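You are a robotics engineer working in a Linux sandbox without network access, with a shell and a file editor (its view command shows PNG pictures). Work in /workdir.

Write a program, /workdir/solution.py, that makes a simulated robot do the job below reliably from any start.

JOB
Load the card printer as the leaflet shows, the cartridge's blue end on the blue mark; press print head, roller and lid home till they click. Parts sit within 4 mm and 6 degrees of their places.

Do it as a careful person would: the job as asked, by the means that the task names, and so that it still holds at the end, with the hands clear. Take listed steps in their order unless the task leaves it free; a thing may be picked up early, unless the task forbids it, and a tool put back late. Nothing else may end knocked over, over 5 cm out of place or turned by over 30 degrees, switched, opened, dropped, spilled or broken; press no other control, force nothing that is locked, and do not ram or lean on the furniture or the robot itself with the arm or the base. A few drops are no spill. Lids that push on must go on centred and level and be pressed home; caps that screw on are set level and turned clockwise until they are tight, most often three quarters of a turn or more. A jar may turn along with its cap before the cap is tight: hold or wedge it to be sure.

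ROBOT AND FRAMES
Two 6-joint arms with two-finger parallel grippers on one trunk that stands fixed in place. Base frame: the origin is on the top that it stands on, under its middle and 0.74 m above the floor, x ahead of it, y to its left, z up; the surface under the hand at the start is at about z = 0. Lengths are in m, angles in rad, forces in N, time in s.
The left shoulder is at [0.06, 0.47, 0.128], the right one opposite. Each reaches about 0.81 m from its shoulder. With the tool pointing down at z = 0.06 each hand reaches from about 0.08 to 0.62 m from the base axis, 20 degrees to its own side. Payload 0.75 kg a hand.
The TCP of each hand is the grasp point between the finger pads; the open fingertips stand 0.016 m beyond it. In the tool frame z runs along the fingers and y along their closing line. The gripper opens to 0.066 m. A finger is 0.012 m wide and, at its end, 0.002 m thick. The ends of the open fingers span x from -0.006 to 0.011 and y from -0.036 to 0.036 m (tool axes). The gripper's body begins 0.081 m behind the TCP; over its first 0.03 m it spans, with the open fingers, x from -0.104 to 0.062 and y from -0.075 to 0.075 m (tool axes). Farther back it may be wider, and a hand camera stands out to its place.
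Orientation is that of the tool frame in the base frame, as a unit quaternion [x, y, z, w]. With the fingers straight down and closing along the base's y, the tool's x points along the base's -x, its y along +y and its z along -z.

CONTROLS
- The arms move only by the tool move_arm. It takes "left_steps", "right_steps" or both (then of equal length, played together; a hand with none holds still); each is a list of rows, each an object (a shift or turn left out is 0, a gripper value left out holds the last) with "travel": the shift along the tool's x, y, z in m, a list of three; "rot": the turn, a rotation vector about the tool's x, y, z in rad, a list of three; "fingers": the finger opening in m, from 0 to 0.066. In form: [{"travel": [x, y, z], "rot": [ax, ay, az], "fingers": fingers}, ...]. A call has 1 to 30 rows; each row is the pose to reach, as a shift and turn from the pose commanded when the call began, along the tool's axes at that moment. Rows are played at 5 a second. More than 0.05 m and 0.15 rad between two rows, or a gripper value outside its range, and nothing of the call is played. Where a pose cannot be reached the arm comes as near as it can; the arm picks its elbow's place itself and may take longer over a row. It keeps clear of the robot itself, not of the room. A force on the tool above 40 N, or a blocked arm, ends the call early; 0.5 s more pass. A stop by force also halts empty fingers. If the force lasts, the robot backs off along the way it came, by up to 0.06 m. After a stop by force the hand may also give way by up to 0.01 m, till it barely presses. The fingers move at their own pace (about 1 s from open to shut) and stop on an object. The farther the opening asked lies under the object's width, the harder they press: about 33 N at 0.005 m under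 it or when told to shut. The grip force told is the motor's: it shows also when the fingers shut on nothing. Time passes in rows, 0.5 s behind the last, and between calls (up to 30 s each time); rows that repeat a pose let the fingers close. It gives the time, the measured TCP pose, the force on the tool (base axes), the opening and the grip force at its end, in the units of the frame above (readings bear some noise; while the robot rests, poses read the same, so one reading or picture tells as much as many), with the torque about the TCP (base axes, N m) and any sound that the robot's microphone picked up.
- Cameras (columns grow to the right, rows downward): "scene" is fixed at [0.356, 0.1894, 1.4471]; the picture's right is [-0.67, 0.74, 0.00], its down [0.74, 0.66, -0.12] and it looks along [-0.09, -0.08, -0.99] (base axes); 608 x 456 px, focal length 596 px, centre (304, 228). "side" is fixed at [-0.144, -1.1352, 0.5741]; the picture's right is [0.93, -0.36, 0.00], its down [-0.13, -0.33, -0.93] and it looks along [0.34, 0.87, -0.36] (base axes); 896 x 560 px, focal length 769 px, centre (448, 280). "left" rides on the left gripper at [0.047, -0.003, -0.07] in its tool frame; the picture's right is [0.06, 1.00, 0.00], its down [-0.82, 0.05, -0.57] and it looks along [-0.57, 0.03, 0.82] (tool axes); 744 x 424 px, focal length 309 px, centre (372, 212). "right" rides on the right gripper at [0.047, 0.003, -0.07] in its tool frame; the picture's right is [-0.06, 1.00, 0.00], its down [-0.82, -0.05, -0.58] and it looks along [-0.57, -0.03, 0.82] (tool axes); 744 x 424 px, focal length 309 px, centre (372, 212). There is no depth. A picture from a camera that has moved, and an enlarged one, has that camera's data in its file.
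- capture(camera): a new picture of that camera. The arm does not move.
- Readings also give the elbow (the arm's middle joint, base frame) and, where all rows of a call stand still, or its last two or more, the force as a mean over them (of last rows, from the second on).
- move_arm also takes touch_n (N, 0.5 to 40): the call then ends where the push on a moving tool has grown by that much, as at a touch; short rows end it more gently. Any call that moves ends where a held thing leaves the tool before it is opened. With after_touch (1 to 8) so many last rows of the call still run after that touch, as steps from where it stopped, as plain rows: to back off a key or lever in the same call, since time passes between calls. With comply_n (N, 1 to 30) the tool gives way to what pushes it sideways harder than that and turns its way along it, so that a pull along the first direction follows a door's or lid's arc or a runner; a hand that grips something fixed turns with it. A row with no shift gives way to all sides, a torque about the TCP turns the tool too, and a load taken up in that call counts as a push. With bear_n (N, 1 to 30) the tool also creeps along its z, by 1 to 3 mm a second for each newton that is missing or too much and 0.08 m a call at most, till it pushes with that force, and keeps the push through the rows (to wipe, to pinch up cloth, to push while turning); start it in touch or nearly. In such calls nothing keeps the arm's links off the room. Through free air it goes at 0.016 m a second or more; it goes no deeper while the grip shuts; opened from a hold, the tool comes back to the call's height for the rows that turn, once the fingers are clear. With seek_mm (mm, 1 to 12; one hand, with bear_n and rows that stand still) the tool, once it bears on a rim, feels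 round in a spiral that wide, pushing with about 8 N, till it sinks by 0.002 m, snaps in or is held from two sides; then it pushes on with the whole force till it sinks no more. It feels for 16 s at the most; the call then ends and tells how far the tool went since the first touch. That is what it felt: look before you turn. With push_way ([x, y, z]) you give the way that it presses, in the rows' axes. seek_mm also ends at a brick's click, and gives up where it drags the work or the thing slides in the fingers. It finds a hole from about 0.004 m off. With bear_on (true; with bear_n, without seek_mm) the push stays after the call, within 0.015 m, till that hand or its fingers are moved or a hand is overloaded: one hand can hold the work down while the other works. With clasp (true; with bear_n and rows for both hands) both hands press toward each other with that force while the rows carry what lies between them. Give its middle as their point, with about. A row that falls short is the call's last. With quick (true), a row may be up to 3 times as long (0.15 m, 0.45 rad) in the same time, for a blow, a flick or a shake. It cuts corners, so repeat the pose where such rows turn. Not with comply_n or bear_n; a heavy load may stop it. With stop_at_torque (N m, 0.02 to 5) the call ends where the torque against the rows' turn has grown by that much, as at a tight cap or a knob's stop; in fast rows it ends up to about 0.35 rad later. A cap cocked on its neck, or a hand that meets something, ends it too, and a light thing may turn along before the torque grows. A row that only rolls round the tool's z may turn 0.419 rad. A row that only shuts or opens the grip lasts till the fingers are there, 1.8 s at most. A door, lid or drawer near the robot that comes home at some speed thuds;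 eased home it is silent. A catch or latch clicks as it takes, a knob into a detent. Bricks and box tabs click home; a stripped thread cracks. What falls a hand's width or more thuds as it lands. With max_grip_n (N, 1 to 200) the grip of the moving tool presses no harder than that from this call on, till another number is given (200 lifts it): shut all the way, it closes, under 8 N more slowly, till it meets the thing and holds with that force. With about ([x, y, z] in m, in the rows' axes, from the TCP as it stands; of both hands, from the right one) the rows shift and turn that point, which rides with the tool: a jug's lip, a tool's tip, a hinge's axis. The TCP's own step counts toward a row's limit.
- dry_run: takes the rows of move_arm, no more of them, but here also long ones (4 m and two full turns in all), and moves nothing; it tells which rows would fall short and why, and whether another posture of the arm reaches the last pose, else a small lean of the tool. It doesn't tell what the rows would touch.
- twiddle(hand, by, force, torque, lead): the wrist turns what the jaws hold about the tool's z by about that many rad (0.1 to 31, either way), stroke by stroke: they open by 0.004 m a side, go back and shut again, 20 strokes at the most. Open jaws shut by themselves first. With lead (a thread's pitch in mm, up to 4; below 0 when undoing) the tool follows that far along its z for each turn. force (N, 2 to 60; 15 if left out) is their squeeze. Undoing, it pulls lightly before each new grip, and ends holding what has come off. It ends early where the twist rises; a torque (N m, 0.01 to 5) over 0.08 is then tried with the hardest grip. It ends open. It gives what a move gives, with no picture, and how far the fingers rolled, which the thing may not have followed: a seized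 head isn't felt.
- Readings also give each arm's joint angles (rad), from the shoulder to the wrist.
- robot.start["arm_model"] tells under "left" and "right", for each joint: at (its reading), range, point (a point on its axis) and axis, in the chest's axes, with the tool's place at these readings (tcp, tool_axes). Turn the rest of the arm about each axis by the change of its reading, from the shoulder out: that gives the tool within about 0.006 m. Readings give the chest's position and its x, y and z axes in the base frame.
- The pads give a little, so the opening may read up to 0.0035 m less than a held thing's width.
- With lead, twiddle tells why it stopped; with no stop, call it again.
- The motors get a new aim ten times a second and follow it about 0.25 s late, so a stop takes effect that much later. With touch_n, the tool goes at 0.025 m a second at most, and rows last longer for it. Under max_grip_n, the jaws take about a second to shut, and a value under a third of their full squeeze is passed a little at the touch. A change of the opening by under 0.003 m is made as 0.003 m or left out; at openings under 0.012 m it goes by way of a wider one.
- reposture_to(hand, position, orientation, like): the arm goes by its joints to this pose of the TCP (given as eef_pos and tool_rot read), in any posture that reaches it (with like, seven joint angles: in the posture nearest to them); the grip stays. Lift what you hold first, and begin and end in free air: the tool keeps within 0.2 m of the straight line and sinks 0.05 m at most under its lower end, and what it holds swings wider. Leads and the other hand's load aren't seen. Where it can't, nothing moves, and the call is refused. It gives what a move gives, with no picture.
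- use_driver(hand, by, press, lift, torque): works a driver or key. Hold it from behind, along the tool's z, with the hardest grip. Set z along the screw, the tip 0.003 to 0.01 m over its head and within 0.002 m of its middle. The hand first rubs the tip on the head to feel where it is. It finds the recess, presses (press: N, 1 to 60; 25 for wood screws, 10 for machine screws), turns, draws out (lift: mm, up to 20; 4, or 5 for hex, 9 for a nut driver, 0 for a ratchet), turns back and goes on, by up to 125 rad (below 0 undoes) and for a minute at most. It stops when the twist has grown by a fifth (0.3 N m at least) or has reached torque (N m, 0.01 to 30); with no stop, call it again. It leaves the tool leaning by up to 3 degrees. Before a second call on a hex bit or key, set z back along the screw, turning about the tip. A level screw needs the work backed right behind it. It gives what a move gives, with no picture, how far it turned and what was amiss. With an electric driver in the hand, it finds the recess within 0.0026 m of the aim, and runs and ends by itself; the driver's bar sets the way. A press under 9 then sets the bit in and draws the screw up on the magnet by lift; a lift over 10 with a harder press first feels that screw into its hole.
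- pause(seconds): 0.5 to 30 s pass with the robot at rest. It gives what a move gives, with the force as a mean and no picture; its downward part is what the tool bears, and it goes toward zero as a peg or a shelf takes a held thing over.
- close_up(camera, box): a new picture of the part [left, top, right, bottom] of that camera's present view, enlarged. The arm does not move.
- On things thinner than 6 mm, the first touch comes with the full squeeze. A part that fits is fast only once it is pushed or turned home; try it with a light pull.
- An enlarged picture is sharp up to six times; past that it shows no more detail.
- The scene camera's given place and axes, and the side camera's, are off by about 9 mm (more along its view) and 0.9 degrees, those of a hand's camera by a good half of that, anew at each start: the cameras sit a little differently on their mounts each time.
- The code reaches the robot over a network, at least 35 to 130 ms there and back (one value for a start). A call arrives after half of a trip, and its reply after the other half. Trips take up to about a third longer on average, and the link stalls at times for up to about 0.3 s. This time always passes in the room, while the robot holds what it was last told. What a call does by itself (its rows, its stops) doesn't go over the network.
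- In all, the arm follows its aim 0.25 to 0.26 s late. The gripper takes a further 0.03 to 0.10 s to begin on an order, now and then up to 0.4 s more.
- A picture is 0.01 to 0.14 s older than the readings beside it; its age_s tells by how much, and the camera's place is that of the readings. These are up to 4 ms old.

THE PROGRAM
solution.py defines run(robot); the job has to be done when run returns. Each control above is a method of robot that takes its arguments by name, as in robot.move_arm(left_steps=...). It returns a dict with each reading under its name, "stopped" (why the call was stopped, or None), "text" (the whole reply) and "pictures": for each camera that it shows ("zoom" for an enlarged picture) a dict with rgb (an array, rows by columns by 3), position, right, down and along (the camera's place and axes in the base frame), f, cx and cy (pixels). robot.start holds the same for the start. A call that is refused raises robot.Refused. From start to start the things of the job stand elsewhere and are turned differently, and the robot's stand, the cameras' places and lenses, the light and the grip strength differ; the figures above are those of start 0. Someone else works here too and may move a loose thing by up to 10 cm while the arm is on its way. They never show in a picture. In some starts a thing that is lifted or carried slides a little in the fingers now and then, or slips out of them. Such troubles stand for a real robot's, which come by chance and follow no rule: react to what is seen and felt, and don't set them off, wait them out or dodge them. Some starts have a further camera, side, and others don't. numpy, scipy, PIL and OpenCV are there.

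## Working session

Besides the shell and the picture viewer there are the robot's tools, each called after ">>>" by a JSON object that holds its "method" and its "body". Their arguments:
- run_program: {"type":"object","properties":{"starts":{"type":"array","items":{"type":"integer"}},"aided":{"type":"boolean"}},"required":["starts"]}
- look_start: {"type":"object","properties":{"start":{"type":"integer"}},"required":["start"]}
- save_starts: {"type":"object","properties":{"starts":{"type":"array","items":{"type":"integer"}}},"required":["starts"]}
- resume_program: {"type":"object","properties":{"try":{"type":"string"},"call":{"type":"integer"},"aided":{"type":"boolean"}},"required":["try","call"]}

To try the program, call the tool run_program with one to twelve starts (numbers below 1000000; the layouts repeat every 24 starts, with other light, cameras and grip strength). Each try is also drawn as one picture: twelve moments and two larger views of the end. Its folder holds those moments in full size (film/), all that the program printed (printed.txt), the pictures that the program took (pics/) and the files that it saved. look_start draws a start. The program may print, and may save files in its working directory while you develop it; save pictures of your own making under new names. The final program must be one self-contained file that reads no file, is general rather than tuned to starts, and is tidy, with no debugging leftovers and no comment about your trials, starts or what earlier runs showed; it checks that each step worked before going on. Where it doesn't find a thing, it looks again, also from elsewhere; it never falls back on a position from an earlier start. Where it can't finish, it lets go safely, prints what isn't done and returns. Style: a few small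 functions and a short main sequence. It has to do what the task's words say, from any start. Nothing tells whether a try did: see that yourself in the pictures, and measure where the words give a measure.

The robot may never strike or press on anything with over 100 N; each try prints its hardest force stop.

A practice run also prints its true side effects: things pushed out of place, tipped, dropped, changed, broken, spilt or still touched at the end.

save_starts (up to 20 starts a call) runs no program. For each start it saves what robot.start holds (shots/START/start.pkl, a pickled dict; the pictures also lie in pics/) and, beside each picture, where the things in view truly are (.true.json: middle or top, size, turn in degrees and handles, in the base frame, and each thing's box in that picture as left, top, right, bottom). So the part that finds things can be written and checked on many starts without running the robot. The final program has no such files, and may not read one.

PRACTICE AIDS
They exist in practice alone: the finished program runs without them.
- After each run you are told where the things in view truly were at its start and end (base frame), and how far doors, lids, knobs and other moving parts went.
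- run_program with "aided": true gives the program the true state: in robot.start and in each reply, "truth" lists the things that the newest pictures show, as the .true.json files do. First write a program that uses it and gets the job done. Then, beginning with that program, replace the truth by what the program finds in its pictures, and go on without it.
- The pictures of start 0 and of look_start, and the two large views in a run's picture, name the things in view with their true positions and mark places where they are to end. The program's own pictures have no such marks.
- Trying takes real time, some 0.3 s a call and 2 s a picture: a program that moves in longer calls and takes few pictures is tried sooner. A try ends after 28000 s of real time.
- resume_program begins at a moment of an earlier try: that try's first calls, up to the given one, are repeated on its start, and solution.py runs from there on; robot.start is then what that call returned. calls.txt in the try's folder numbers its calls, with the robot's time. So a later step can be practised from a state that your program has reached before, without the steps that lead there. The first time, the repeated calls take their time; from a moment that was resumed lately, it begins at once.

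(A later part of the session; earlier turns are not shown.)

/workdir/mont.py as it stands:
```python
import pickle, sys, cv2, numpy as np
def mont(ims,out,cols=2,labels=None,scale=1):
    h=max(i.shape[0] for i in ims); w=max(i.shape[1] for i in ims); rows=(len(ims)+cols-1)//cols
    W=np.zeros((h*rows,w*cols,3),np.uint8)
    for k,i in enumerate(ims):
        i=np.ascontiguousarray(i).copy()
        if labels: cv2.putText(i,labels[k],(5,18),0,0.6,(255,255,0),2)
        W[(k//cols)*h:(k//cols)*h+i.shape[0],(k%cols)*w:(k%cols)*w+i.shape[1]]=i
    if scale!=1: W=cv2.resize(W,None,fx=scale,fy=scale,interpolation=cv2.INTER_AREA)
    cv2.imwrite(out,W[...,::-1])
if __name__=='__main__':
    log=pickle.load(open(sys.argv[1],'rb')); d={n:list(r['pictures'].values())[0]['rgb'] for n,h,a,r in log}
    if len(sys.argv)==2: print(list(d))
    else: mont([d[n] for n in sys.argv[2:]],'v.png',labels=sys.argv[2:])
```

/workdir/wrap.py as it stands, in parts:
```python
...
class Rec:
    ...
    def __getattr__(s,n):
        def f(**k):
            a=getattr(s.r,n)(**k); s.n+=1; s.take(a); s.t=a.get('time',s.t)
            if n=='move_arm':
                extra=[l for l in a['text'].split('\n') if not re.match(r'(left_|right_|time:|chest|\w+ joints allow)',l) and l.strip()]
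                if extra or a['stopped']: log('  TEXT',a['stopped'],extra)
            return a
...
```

>>> {"method": "run_program", "body": {"starts": [0,1,3,4,5,6,7,8], "aided": true}}

```text
start 0: the program ran to its end; ended at 171 s after 71 calls; force stops 0; side effects: prn head is still touched; picture: runs/017_start0/film.png
truly, at the start (base frame, m): ribbon cartridge middle [0.349, 0.266, 0.031], turned -5.0 degrees; card hopper middle [0.162, -0.159, 0.028], turned 96.0 degrees; blank card pack middle [0.255, 0.377, 0.015], turned -41.0 degrees; card weight middle [0.118, 0.225, 0.017], turned 6.0 degrees; print head middle [0.413, 0.098, 0.012], turned -174.0 degrees; cleaning roller middle [0.56, 0.336, 0.01], turned 46.0 degrees; printer lid middle [0.328, -0.341, 0.028], turned -93.0 degrees; card printer middle [0.305, -0.015, 0.053], turned -90.0 degrees; card printer leaflet middle [0.564, 0.009, 0.133], turned -86.0 degrees
truly, at the end (base frame, m): ribbon cartridge middle [0.349, 0.266, 0.031], turned -5.0 degrees; card hopper middle [0.162, -0.159, 0.028], turned 96.0 degrees; blank card pack middle [0.255, 0.377, 0.015], turned -41.0 degrees; card weight middle [0.118, 0.225, 0.017], turned 6.0 degrees; print head middle [0.207, 0.508, 0.258], turned -17.0 degrees; cleaning roller middle [0.56, 0.336, 0.01], turned 46.0 degrees; printer lid middle [0.328, -0.341, 0.028], turned -93.0 degrees; card printer leaflet middle [0.564, 0.009, 0.133], turned -86.0 degrees; card printer middle [0.305, -0.015, 0.053], turned -90.0 degrees
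 in load
    arm, move = reach_for(cell, name, failures)
                ~~~~~~~~~^^^^^^^^^^^^^^^^^^^^^^
  File "/workdir/wrap.py", line 24, in g
    try: r=f(*a,**k)
           ~^^^^^^^^
  File "/workdir/core.py", line 1127, in reach_for
    planned, move = cell.belief.pose(name), plan(cell, name, failures)
                                            ~~~~^^^^^^^^^^^^^^^^^^^^^^
  File "/workdir/wrap.py", line 24, in g
    try: r=f(*a,**k)
           ~^^^^^^^^
  File "/workdir/core.py", line 1056, in plan
    raise Trouble(f'no hand can move the {name}')
core.Trouble: no hand can move the head

start 1: the program ran to its end; ended at 831 s after 455 calls; force stops 0; side effects: none; picture: runs/017_start1/film.png
truly, at the start (base frame, m): ribbon cartridge middle [0.411, 0.225, 0.031], turned -83.0 degrees; card hopper middle [0.188, -0.2, 0.028], turned 140.0 degrees; blank card pack middle [0.167, 0.267, 0.015], turned 108.0 degrees; card weight middle [0.323, 0.387, 0.017], turned 88.0 degrees; print head middle [0.171, 0.147, 0.012], turned 83.0 degrees; cleaning roller middle [0.184, -0.05, 0.01], turned -40.0 degrees; printer lid middle [0.487, -0.388, 0.028], turned 79.0 degrees; card printer middle [0.355, -0.065, 0.053], turned -90.0 degrees; card printer leaflet middle [0.605, -0.036, 0.133], turned -87.0 degrees
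truly, at the end (base frame, m): ribbon cartridge middle [0.354, 0.02, 0.091], turned -90.0 degrees; card hopper middle [0.356, -0.175, 0.088], turned 90.0 degrees; blank card pack middle [0.141, 0.009, 0.027], turned 67.0 degrees; card weight middle [0.323, 0.387, 0.017], turned 88.0 degrees; print head middle [0.355, 0.02, 0.075], turned -90.0 degrees; cleaning roller middle [0.355, -0.068, 0.082], turned -89.0 degrees; printer lid middle [0.355, 0.0, 0.126], turned 90.0 degrees; card printer middle [0.355, -0.065, 0.053], turned -90.0 degrees
 in load
    arm, move = reach_for(cell, name, failures)
                ~~~~~~~~~^^^^^^^^^^^^^^^^^^^^^^
  File "/workdir/wrap.py", line 24, in g
    try: r=f(*a,**k)
           ~^^^^^^^^
  File "/workdir/core.py", line 1127, in reach_for
    planned, move = cell.belief.pose(name), plan(cell, name, failures)
                                            ~~~~^^^^^^^^^^^^^^^^^^^^^^
  File "/workdir/wrap.py", line 24, in g
    try: r=f(*a,**k)
           ~^^^^^^^^
  File "/workdir/core.py", line 1056, in plan
    raise Trouble(f'no hand can move the {name}')
core.Trouble: no hand can move the pack

start 3: the program ran to its end; ended at 1181 s after 612 calls; force stops 0; side effects: none; picture: runs/017_start3/film.png
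truly, at the start (base frame, m): ribbon cartridge middle [0.56, 0.34, 0.031], turned 77.0 degrees; card hopper middle [0.116, -0.07, 0.028], turned 145.0 degrees; blank card pack middle [0.386, 0.304, 0.015], turned -64.0 degrees; card weight middle [0.487, 0.113, 0.017], turned 101.0 degrees; print head middle [0.168, 0.317, 0.012], turned -140.0 degrees; cleaning roller middle [0.599, 0.456, 0.01], turned 99.0 degrees; printer lid middle [0.444, -0.347, 0.028], turned 96.0 degrees; card printer middle [0.355, 0.035, 0.053], turned -90.0 degrees; card printer leaflet middle [0.634, 0.04, 0.133], turned -90.0 degrees
truly, at the end (base frame, m): ribbon cartridge middle [0.355, 0.12, 0.091], turned -90.0 degrees; card hopper middle [0.355, -0.076, 0.088], turned -90.0 degrees; blank card pack middle [0.229, -0.023, 0.015], turned 28.0 degrees; card weight middle [0.487, 0.113, 0.017], turned 101.0 degrees; print head middle [0.355, 0.12, 0.075], turned -90.0 degrees; cleaning roller middle [0.355, 0.032, 0.082], turned 90.0 degrees; printer lid middle [0.355, 0.1, 0.126], turned -90.0 degrees; card printer middle [0.355, 0.035, 0.053], turned -90.0 degrees; card printer leaflet middle [0.634, 0.04, 0.133], turned -90.0 degrees
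Traceback (most recent call last):
  File "/workdir/wrap.py", line 77, in run
    try: core.run(R)
         ~~~~~~~~^^^
  File "/workdir/core.py", line 1270, in run
    load(cell, name)
    ~~~~^^^^^^^^^^^^
  File "/workdir/core.py", line 1257, in load
    raise Trouble(f'the {name} is not in')
core.Trouble: the pack is not in

start 4: the program ran to its end; ended at 740 s after 376 calls; force stops 0; side effects: none; picture: runs/017_start4/film.png
truly, at the start (base frame, m): ribbon cartridge middle [0.535, 0.224, 0.031], turned -109.0 degrees; card hopper middle [0.128, -0.118, 0.028], turned 34.0 degrees; blank card pack middle [0.377, 0.412, 0.015], turned -50.0 degrees; card weight middle [0.262, 0.215, 0.017], turned 5.0 degrees; print head middle [0.167, 0.144, 0.012], turned -135.0 degrees; cleaning roller middle [0.145, 0.018, 0.01], turned -49.0 degrees; printer lid middle [0.388, -0.465, 0.028], turned 109.0 degrees; card printer middle [0.305, -0.065, 0.053], turned -90.0 degrees; card printer leaflet middle [0.545, -0.087, 0.133], turned -89.0 degrees
truly, at the end (base frame, m): ribbon cartridge middle [0.306, 0.02, 0.091], turned -90.0 degrees; card hopper middle [0.305, -0.176, 0.088], turned 90.0 degrees; blank card pack middle [0.306, -0.177, 0.079], turned 90.0 degrees; card weight middle [0.306, -0.176, 0.111], turned 90.0 degrees; print head middle [0.305, 0.02, 0.075], turned 89.0 degrees; cleaning roller middle [0.305, -0.068, 0.082], turned -90.0 degrees; printer lid middle [0.305, 0.0, 0.126], turned 90.0 degrees

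start 5: the program ran to its end; ended at 330 s after 132 calls; force stops 0; side effects: prn head is still touched; picture: runs/017_start5/film.png
truly, at the start (base frame, m): ribbon cartridge middle [0.299, 0.196, 0.031], turned -81.0 degrees; card hopper middle [0.174, -0.165, 0.028], turned -134.0 degrees; blank card pack middle [0.256, 0.334, 0.015], turned 153.0 degrees; card weight middle [0.398, 0.274, 0.017], turned 81.0 degrees; print head middle [0.163, -0.02, 0.012], turned -155.0 degrees; cleaning roller middle [0.179, 0.131, 0.01], turned -60.0 degrees; printer lid middle [0.274, -0.395, 0.028], turned 42.0 degrees; card printer middle [0.355, -0.065, 0.053], turned -90.0 degrees; card printer leaflet middle [0.564, 0.069, 0.133], turned -94.0 degrees
truly, at the end (base frame, m): ribbon cartridge middle [0.299, 0.196, 0.031], turned -81.0 degrees; card hopper middle [0.174, -0.165, 0.028], turned -134.0 degrees; blank card pack middle [0.256, 0.334, 0.015], turned 153.0 degrees; card weight middle [0.398, 0.274, 0.017], turned 81.0 degrees; print head middle [0.208, 0.495, 0.261], turned -180.0 degrees; cleaning roller middle [0.179, 0.131, 0.01], turned -60.0 degrees; printer lid middle [0.274, -0.395, 0.028], turned 42.0 degrees; card printer middle [0.355, -0.065, 0.053], turned -90.0 degrees; card printer leaflet middle [0.564, 0.069, 0.133], turned -94.0 degrees
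^^^^^
  File "/workdir/core.py", line 1248, in load
    arm, move = reach_for(cell, name, failures)
                ~~~~~~~~~^^^^^^^^^^^^^^^^^^^^^^
  File "/workdir/wrap.py", line 24, in g
    try: r=f(*a,**k)
           ~^^^^^^^^
  File "/workdir/core.py", line 1126, in reach_for
    find(cell, 'printer', name)
    ~~~~^^^^^^^^^^^^^^^^^^^^^^^
  File "/workdir/wrap.py", line 24, in g
    try: r=f(*a,**k)
           ~^^^^^^^^
  File "/workdir/core.py", line 1120, in find
    raise Trouble('nowhere to be seen: ' + ', '.join(cell.lost.intersection(wanted)))
core.Trouble: nowhere to be seen: head

start 6: the program ran to its end; ended at 1417 s after 734 calls; force stops 5, the hardest at 44 N; side effects: none; picture: runs/017_start6/film.png
truly, at the start (base frame, m): ribbon cartridge middle [0.406, 0.221, 0.031], turned -82.0 degrees; card hopper middle [0.16, -0.06, 0.028], turned -50.0 degrees; blank card pack middle [0.335, 0.377, 0.015], turned -159.0 degrees; card weight middle [0.267, 0.206, 0.017], turned -17.0 degrees; print head middle [0.137, 0.201, 0.012], turned -127.0 degrees; cleaning roller middle [0.177, 0.107, 0.01], turned -179.0 degrees; printer lid middle [0.33, -0.398, 0.028], turned -120.0 degrees; card printer middle [0.355, -0.065, 0.053], turned -90.0 degrees; card printer leaflet middle [0.569, -0.119, 0.133], turned -91.0 degrees
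truly, at the end (base frame, m): ribbon cartridge middle [0.355, 0.02, 0.091], turned -90.0 degrees; card hopper middle [0.356, -0.175, 0.088], turned 90.0 degrees; blank card pack middle [0.357, -0.175, 0.099], turned 90.0 degrees; card weight middle [0.485, -0.486, 0.017], turned -62.0 degrees; print head middle [0.355, 0.02, 0.075], turned -90.0 degrees; cleaning roller middle [0.355, -0.068, 0.082], turned -90.0 degrees; printer lid middle [0.355, 0.0, 0.126], turned 90.0 degrees; card printer leaflet middle [0.569, -0.119, 0.133], turned -91.0 degrees; card printer middle [0.355, -0.065, 0.053], turned -90.0 degrees
Traceback (most recent call last):
  File "/workdir/wrap.py", line 77, in run
    try: core.run(R)
         ~~~~~~~~^^^
  File "/workdir/core.py", line 1270, in run
    load(cell, name)
    ~~~~^^^^^^^^^^^^
  File "/workdir/core.py", line 1257, in load
    raise Trouble(f'the {name} is not in')
core.Trouble: the weight is not in

start 7: the program ran to its end; ended at 287 s after 160 calls; force stops 6, the hardest at 52 N; side effects: none; picture: runs/017_start7/film.png
truly, at the start (base frame, m): ribbon cartridge middle [0.338, 0.322, 0.031], turned -126.0 degrees; card hopper middle [0.179, -0.153, 0.028], turned 123.0 degrees; blank card pack middle [0.517, 0.387, 0.015], turned -23.0 degrees; card weight middle [0.107, 0.169, 0.017], turned 167.0 degrees; print head middle [0.269, 0.514, 0.012], turned -159.0 degrees; cleaning roller middle [0.155, 0.336, 0.01], turned -171.0 degrees; printer lid middle [0.417, -0.329, 0.028], turned 8.0 degrees; card printer middle [0.355, 0.035, 0.053], turned -90.0 degrees
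truly, at the end (base frame, m): ribbon cartridge middle [0.338, 0.322, 0.031], turned -126.0 degrees; card hopper middle [0.179, -0.153, 0.028], turned 123.0 degrees; blank card pack middle [0.517, 0.387, 0.015], turned -23.0 degrees; card weight middle [0.107, 0.169, 0.017], turned 167.0 degrees; print head middle [0.286, 0.502, 0.01], turned -150.0 degrees; cleaning roller middle [0.155, 0.336, 0.01], turned -171.0 degrees; printer lid middle [0.417, -0.329, 0.028], turned 8.0 degrees
Traceback (most recent call last):
  File "/workdir/wrap.py", line 77, in run
    try: core.run(R)
         ~~~~~~~~^^^
  File "/workdir/core.py", line 1270, in run
    load(cell, name)
    ~~~~^^^^^^^^^^^^
  File "/workdir/core.py", line 1257, in load
    raise Trouble(f'the {name} is not in')
core.Trouble: the head is not in

start 8: the program ran to its end; ended at 720 s after 375 calls; force stops 1, the hardest at 40 N; side effects: none; picture: runs/017_start8/film.png
truly, at the start (base frame, m): ribbon cartridge middle [0.384, 0.211, 0.031], turned -18.0 degrees; card hopper middle [0.169, -0.117, 0.028], turned 91.0 degrees; blank card pack middle [0.195, 0.195, 0.015], turned -59.0 degrees; card weight middle [0.4, 0.332, 0.017], turned 16.0 degrees; print head middle [0.486, -0.078, 0.012], turned -20.0 degrees; cleaning roller middle [0.153, 0.047, 0.01], turned 15.0 degrees; printer lid middle [0.398, -0.387, 0.028], turned 169.0 degrees; card printer middle [0.355, -0.065, 0.053], turned -90.0 degrees; card printer leaflet middle [0.625, -0.045, 0.133], turned -90.0 degrees
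truly, at the end (base frame, m): ribbon cartridge middle [0.355, 0.02, 0.091], turned -90.0 degrees; card hopper middle [0.355, -0.176, 0.088], turned 90.0 degrees; blank card pack middle [0.355, -0.175, 0.079], turned 90.0 degrees; card weight middle [0.354, -0.174, 0.111], turned -90.0 degrees; print head middle [0.355, 0.02, 0.075], turned -89.0 degrees; cleaning roller middle [0.355, -0.068, 0.082], turned 90.0 degrees; printer lid middle [0.355, 0.0, 0.126], turned 90.0 degrees
```

```bash
cd /workdir; for s in 0 5 7; do echo "=== $s"; sed -n '/PLAN/,$p' runs/017_start$s/trace.txt | sed 's/inhand ([^)]*)//; s/  */ /g' | cut -c1-190 | head -34; done
```

```text
=== 0
[28] PLAN head left 28 lean 10>10 (0.42 0.11) > (0.41 0.48) t=44.2
[29] grip 66 -> 66.0 0.1N
[32] look6 left pri46/6 hea63/2 car55/2 
[32] PICK_UP
[33] grip 46 -> 45.9 0.0N
[35] look7 left hea61/1 
[39] TEXT stopped in row 3 (left hand): the held thing left the tool; the commanded pose is now the measured one ['stopped in row 3 (left hand): the held thing left the tool; the commanded p
[39] TROUBLE in follow : the left arm was stopped: stopped in row 3 (left hand): the held thing left the tool; the commanded pose is now the measured one
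[39] RECOVER
[40] grip 64 -> 63.9 0.1N
[41] grip 66 -> 66.0 0.1N
[44] look8 scene pri50/0 rol64/1 car59/0 lid66/0 hop56/0 pac84/1 wei76/0 lea73/0 
[46] look9 left pri48/0 car!21/0 hop68/1 pac74/0 lea74/0 ?hea37 ?hea40 
[49] look10 right lid73/1 hop66/2 wei87/0 lea71/0 
[52] look11 left pri!38/0 lid55/0 lea69/0 ?pri29 ?pri24 ?pri19 ?pri15 ?hea42 ?hea41 
[55] look12 right rol59/0 pac61/1 lea80/1 ?pri33 ?pri37 ?pri16 ?pri14 ?hea42 ?hea48 ?hea47 
[58] look13 left rol69/2 pac92/2 ?pri16 ?pri23 ?pri10 ?pri12 ?hea43 
[61] look14 right lid70/5 ?pri18 ?pri29 ?pri8 ?pri7 
[64] look15 left rol66/1 lid!24/1 hop59/0 pac42/3 wei82/4 lea65/0 ?pri59 ?pri59 ?pri29 ?pri34 pri58/1 ?hea37 
[66] look16 right pri58/5 lid55/4 hop66/1 wei86/1 lea70/0 
[68] look17 left pri52/2 rol75/1 lid68/1 wei81/2 lea61/0 ?hea59 ?hea37 hea52/0 
[71] look18 right pri57/3 hea!18/3 lid69/1 hop41/1 pac74/2 wei62/1 lea75/0 
[71] TROUBLE in plan : no hand can move the head
[71] Traceback (most recent call last):
 File "/workdir/wrap.py", line 77, in run
 try: core.run(R)
 ~~~~~~~~^^^
 File "/workdir/core.py", line 1270, in run
 load(cell, name)
 ~~~~^^^^^^^^^^^^
 File "/workdir/core.py", line 1248, in load
 arm, move = reach_for(cell, name, failures)
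 ~~~~~~~~~^^^^^^^^^^^^^^^^^^^^^^
 File "/workdir/wrap.py", line 24, in g
=== 5
[27] PLAN head left 28 lean 0>0 (0.17 -0.02) > (0.53 0.48) t=39.6
[28] grip 66 -> 65.9 0.0N
[31] look6 left hea59/12 car49/5 hop63/6 
[31] PICK_UP
[32] grip 46 -> 46.0 0.1N
[34] look7 left hea53/4 
[35] settle (0.4 -1.3 0.3 -0.1 -0.1 0.3) 1 calls
[37] grip 0 -> 25.6 31.0N
[39] look8 left rol58/2 hop61/2 ERR (17 5 1) tilt 91/90
[39] SET_DOWN
[42] look9 left ERR (-4 -7 -2) tilt 89/90
[44] look10 left ERR (-5 -8 -1) tilt 88/90
[45] touch push 0.0 lag (-0.2 1.5 3.9 0.1 -0.1 0.2) F (-0 2 7)
[47] grip 46 -> 44.7 0.0N
[48] PLAN head left 28 lean 50>40 (0.53 0.48) > (0.53 0.48) t=84.7
[49] grip 66 -> 65.9 0.0N
[51] look11 left pri60/4 hea!66/44 pac45/16 wei!19/16 lea68/3 ?hea70 hea69/2 
[51] PLAN head left 28 lean 50>40 (0.53 0.46) > (0.53 0.48) t=89.9
[51] grip 66 -> 65.9 0.1N
[55] look12 left hea!19/2 
[58] look13 scene pri55/0 rol58/0 car74/0 lid63/1 hop61/1 pac72/0 wei80/1 lea72/1 ?hea65 hea64/1 
[58] PLAN head left 28 lean 40>50 (0.53 0.47) > (0.53 0.48) t=115.4
[58] grip 66 -> 65.9 0.0N
[60] look14 left hea66/17 
[60] PICK_UP
[61] grip 46 -> 46.0 0.2N
[63] look15 left hea59/1 
[67] settle (0.8 0.0 2.5 0.1 -0.3 0.0) 4 calls
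[69] grip 0 -> 27.1 31.1N
[71] look16 left ERR (-3 2 -1) tilt 90/90
[71] SET_DOWN
[74] look17 left ERR (-9 -3 -10) tilt 1/0
[76] look18 left ERR (-9 -3 -10) tilt 1/0
[77] touch push 0.0 lag (3.2 -0.6 11.0 0.7 -1.0 -0.3) F (-5 -1 13)
=== 7
[29] PLAN head left 28 lean 10>10 (0.29 0.52) > (0.41 0.48) t=39.6
[30] grip 66 -> 66.0 0.1N
[32] look6 left hea63/4 
[32] PICK_UP
[33] grip 46 -> 45.9 0.0N
[35] look7 left hea52/3 
[36] TEXT stopped in row 6 (left hand): the force on the tool passed its limit at 47 N (the readings are from after the stop); the commanded pose is now the measured one ['stops so far: 1, t
[36] TROUBLE in follow : the left arm was stopped: stopped in row 6 (left hand): the force on the tool passed its limit at 47 N (the readings are from after the stop); the commanded pose is 
[36] RECOVER
[37] TEXT None ['stops so far: 1, the hardest at 47 N']
[37] grip 64 -> 63.9 0.0N
[38] TEXT None ['stops so far: 1, the hardest at 47 N']
[38] grip 66 -> 66.0 0.2N
[39] TEXT None ['stops so far: 1, the hardest at 47 N']
[41] look8 scene pri57/1 rol63/0 car72/0 lid68/0 hop59/1 pac68/0 wei79/1 lea74/2 ?hea61 hea61/0 
[41] PLAN head left 28 lean 20>20 (0.29 0.52) > (0.41 0.48) t=59.6
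[42] TEXT None ['stops so far: 1, the hardest at 47 N']
[42] grip 66 -> 63.9 0.0N
[43] TEXT None ['stops so far: 1, the hardest at 47 N']
[44] look9 left hea67/3 
[44] PICK_UP
[45] TEXT None ['stops so far: 1, the hardest at 47 N']
[45] grip 46 -> 45.9 0.1N
[46] TEXT None ['stops so far: 1, the hardest at 47 N']
[47] look10 left hea59/5 
[48] TEXT stopped in row 6 (left hand): the force on the tool passed its limit at 51 N (the readings are from after the stop); the commanded pose is now the measured one ['stops so far: 2, t
[48] TROUBLE in follow : the left arm was stopped: stopped in row 6 (left hand): the force on the tool passed its limit at 51 N (the readings are from after the stop); the commanded pose is 
[48] RECOVER
[49] TEXT None ['stops so far: 2, the hardest at 51 N']
[49] grip 64 -> 63.9 0.0N
[50] TEXT None ['stops so far: 2, the hardest at 51 N']
[50] grip 66 -> 66.0 0.2N
[51] TEXT None ['stops so far: 2, the hardest at 51 N']
[53] look11 scene pri57/0 rol61/0 car72/0 lid68/0 hop58/1 pac69/0 wei80/0 lea74/2 ?hea52 hea51/0 
```

```bash
cd /workdir && sed -i "s/|\\\\w+ joints allow)/|\\\\w+ joints allow|stops so far|stopped in)/; s/log('  TEXT',a\['stopped'\],extra)/log('  TEXT',(a['stopped'] or '')[:95],extra)/" wrap.py && grep -n "extra" wrap.py | cut -c1-200; for s in 1 3 6; do echo "=== $s"; sed -n '/PLAN pack/,$p' runs/017_start$s/trace.txt | grep -v 'stops so far: ., the hardest at .. N.\]$\|grip 66' | sed 's/inhand ([^)]*)//; s/  */ /g' | cut -c1-150 | head -32; done
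```

```text
13:                extra=[l for l in a['text'].split('\n') if not re.match(r'(left_|right_|time:|chest|\w+ joints allow|stops so far|stopped in)',l) and l.strip()]
14:                if extra or a['stopped']: log('  TEXT',(a['stopped'] or '')[:95],extra)
=== 1
[406] PLAN pack left 54 lean 0>0 (0.17 0.27) > (0.17 -0.00) t=727.1
[409] look88 left pac78/1 
[409] PICK_UP
[411] look89 left pac61/0 
[414] settle (-0.4 1.0 -1.6 0.0 -0.2 -0.3) 3 calls
[416] grip 0 -> 53.8 11.5N
[418] look90 left ERR (-1 -2 0) tilt 1/0
[418] SET_DOWN
[420] look91 left ERR (-3 -2 -3) tilt 0/1
[422] look92 left ERR (-3 -2 -2) tilt 0/0
[423] touch push 0.0 lag (-0.4 0.4 4.5 0.0 -0.1 0.0) F (0 -0 8)
[425] PLAN pack right 54 lean 0>0 (0.17 0.00) > seat t=759.2
[430] look93 right lid82/2 hop56/3 
[432] look94 right pac82/1 
[432] PICK_UP
[434] look95 right pac74/0 
[440] settle (4.2 1.4 9.1 0.8 -0.4 -0.5) 6 calls
[442] grip 0 -> 48.2 11.0N
[442] TROUBLE in pick_up : the fingers missed the pack
[442] RECOVER
[450] look96 scene lid74/0 hop61/0 wei80/0 lea!38/0 ?pac46 ?pac24 ?pac24 
[452] look97 left lid55/1 wei80/2 lea46/3 ?pac37 ?pac17 ?pac55 pac63/3 
[455] look98 right lid65/0 hop62/1 lea47/11 
[455] TROUBLE in plan : no hand can move the pack
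[455] Traceback (most recent call last):
 File "/workdir/wrap.py", line 77, in run
 try: core.run(R)
 ~~~~~~~~^^^
 File "/workdir/core.py", line 1270, in run
 load(cell, name)
 ~~~~^^^^^^^^^^^^
 File "/workdir/core.py", line 1248, in load
=== 3
[452] PLAN pack left 54 lean 0>0 (0.39 0.31) > (0.17 -0.00) t=814.5
[455] look101 left pac86/1 
[455] PICK_UP
[457] look102 left pac75/0 
[458] settle (0.7 0.9 -0.7 0.4 0.0 -0.0) 1 calls
[460] grip 0 -> 53.8 10.1N
[462] look103 left ERR (-6 -4 1) tilt 0/0
[462] SET_DOWN
[466] look104 left ERR (-7 -4 0) tilt 0/0
[468] look105 left ERR (-7 -4 -0) tilt 1/0
[469] touch push 0.0 lag (-0.7 -0.0 1.7 -0.2 -0.2 -0.2) F (0 -1 1)
[471] PLAN pack right 54 lean 0>0 (0.17 -0.00) > seat t=854.3
[477] look106 right hop63/0 pac57/0 lea86/0 
[480] look107 right pac73/5 
[480] PICK_UP
[482] look108 right pac62/7 
[483] settle (-0.1 0.2 -0.1 -0.0 0.2 -0.1) 1 calls
[485] grip 0 -> 53.8 9.7N
[487] look109 right ERR (-8 -2 3) tilt 0/0
[487] INSERT
[488] TEXT stopped in row 17 (right hand): the held thing left the tool; the commanded pose is now the measured one ['heard: thud', 'stopped in row 17
[488] TROUBLE in follow : the right arm was stopped: stopped in row 17 (right hand): the held thing left the tool; the commanded pose is now the measu
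[488] RECOVER
[489] SET_DOWN
[491] look110 right ERR (-261 461 -66) tilt 0/0
[493] look111 right ERR (-259 461 -13) tilt 0/0
[494] touch push 0.0 lag (-0.8 0.3 -0.9 0.2 0.1 0.1) F (2 -0 2)
[495] grip 18 -> 18.2 0.0N
[501] look112 scene lid71/0 hop65/0 wei82/0 lea77/1 ?pac60 ?pac18 ?pac23 pac60/0 
[501] PLAN pack left 54 SKEW lean 12>0 (0.24 -0.02) > (0.17 -0.00) t=919.4
[504] look113 left pac81/1 
[504] PICK_UP
=== 6
[287] PLAN pack left 54 lean 0>0 (0.33 0.38) > (0.17 -0.00) t=562.5
[292] look68 left pac88/3 
[292] PICK_UP
[294] look69 left pac70/0 
[296] settle (0.3 -0.6 -0.4 0.0 -0.1 -0.1) 2 calls
[298] grip 0 -> 53.8 9.7N
[300] look70 left ERR (5 -2 1) tilt 0/0
[300] SET_DOWN
[303] look71 left ERR (1 -4 1) tilt 1/0
[305] look72 left ERR (1 -4 2) tilt 1/0
[306] touch push 0.0 lag (0.1 0.3 -0.0 0.1 -0.1 0.2) F (1 -2 4)
[308] PLAN pack right 54 lean 0>0 (0.17 0.00) > seat t=605.3
[313] look73 right hop60/2 
[315] look74 right pac74/2 
[315] PICK_UP
[317] look75 right pac69/0 
[318] settle (-1.0 0.8 -0.2 0.0 0.0 0.2) 1 calls
[320] grip 0 -> 53.8 9.9N
[322] look76 right ERR (-0 1 1) tilt 0/1
[322] INSERT
[324] look77 right off (-1.1 -3.7 67.5 0.1 -0.2 -0.1) true (-1 -2 70) 89 1 ERR (-1 -1 2) tilt 1/0
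[326] look78 right off (0.8 -1.8 61.8 0.1 -0.2 -0.1) true (1 1 64) 89 1 ERR (-1 0 1) tilt 1/0
[331] settle (0.0 0.3 -0.6 0.0 0.0 0.1) 5 calls
[332] look79 right off (0.2 0.2 54.6 -0.1 -0.1 0.1) true (0 2 57) 89 0 ERR (-1 -1 2) tilt 0/0
[333] touch push 0.0 lag (0.5 0.4 2.7 0.1 -0.1 -0.0) F (0 1 3)
[339] settle (-0.5 1.0 -1.2 -0.0 -0.0 0.2) 6 calls
[340] touch push 0.0 lag (-0.3 1.4 0.8 0.1 -0.2 0.2) F (-1 0 12)
[341] touch push 3 lag (-0.3 1.3 -0.4 0.4 -0.2 0.1) F (0 2 13)
[342] touch push 0 lag (-0.3 1.3 -0.5 0.4 -0.2 0.1) F (-4 -1 9)
[345] look80 right hop58/2 pac!29/2 
[345] PLAN weight left 12 lean 0>0 (0.26 0.21) > (0.17 -0.00) t=673.3
[349] look81 left wei80/0 
```

```bash
cd /workdir && python3 - <<'EOF'
import cv2,os
from mont import mont
ims=[cv2.imread(f)[...,::-1] for f in ('runs/017_start7/o006.jpg','runs/017_start7/o007.jpg','runs/017_start0/o007.jpg','runs/017_start0/o009.jpg','runs/017_start5/o006.jpg','runs/017_start5/o011.jpg')]
if os.path.exists('v.png'): os.remove('v.png')
mont(ims,'v.png',3,['7:6','7:7','0:7','0:9','5:6','5:11'],.68)
EOF
for s in 5 7; do grep -v TEXT runs/017_start$s/trace.txt | head -5 | cut -c1-260; done
```

```text
[18]  look1 scene ?pri57 ?pri57 ?pri57 ?pri25 pri56/1 ?lea49 ?lea75 ?lea48 ?lea75 lea75/0 ?hea64 ?rol73 ?car71 ?car71 ?lid62 ?lid24 ?hop35 ?hop33 ?hop54 ?pac70 ?pac39 ?pac24 ?wei73 rol73/4 wei73/11 car71/1 pac70/3 hea64/1 lid63/1 hop54/1 
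[20]  look2 left pri50/10 hea67/5 rol61/5 car67/1 hop50/0 pac69/1 wei71/2 lea68/0 
[22]  look3 left pri59/3 hea73/1 lid55/2 lea78/0 
[25]  look4 right pri55/4 hea66/5 rol44/2 lid72/15 hop63/1 lea65/0 
[27]  look5 right pri59/4 hea77/4 rol55/1 car68/1 pac68/0 wei82/1 lea75/0 
[20]  look1 scene ?pri56 ?pri56 ?pri56 ?pri56 pri57/1 ?lea74 ?lea74 ?lea77 ?lea77 lea77/3 ?hea60 ?rol78 ?rol26 ?car69 ?car70 ?lid67 ?lid22 ?lid27 ?hop29 ?hop27 ?hop22 ?pac71 ?pac26 ?pac27 ?wei84 wei84/7 rol77/2 pac70/1 car69/1 lid66/0 hea61/0 
[22]  look2 left pri55/1 car68/2 lea81/17 ?hop18 ?hop43 ?hop41 
[24]  look3 left pri56/1 lid71/2 ?hop31 ?hop31 ?hop31 
[27]  look4 right pri53/4 lid60/19 wei82/11 lea72/7 ?hop57 ?hop20 ?hop31 hop57/1 
[29]  look5 right pri60/4 hea67/3 car67/0 pac72/1 lea74/3 
```

View /workdir/v.png

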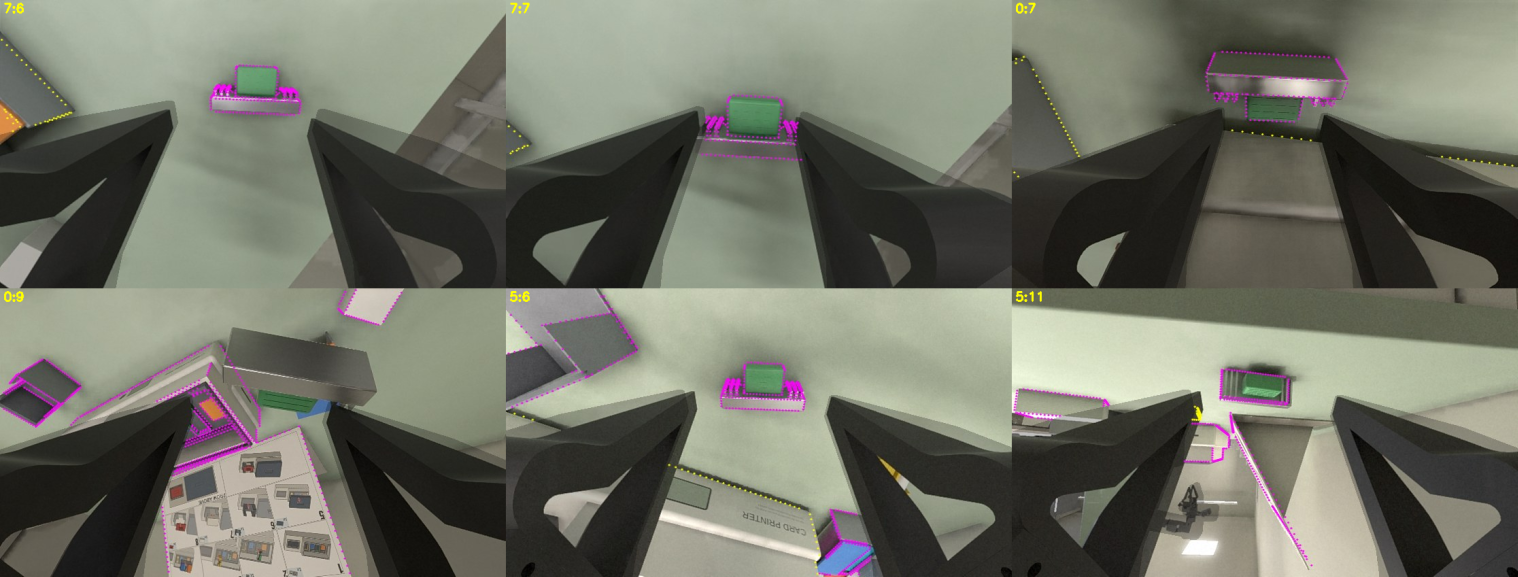

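```bash
cd /workdir && ls && wc -l src/*
```

```text
BLIND
__pycache__
ba0.pkl
ba0.py
build.py
cal.py
cal2.py
cal_o.py
cal_p.py
calp.pkl
col.py
core.py
dev.py
grip1.pkl
id1.py
id2.py
id3.py
id4.py
id5.py
id6.py
k0.py
k1.py
k2.py
kc1.pkl
kc1.py
kc2.py
kc3.py
kc4.py
kin.py
lf.py
lib0.py
lst.py
m0.png
m1.png
mont.py
mv1.pkl
mv2.pkl
ov.py
parts1.pkl
pics
plot.py
runs
shots
solution.py
src
src_ok1
src_old1
start0
t1.pkl
t1.py
t2.py
t3.py
t4.py
t5.py
t6.py
t7.py
t8.py
t9.py
v.png
v1.png
v2.png
vis.py
wrap.py
  140 src/a_geometry.py
  203 src/b_shapes.py
  193 src/c_vision.py
   89 src/d_belief.py
   92 src/e_arm.py
  159 src/f_look.py
  197 src/g_plan.py
  185 src/h_task.py
 1258 total
```

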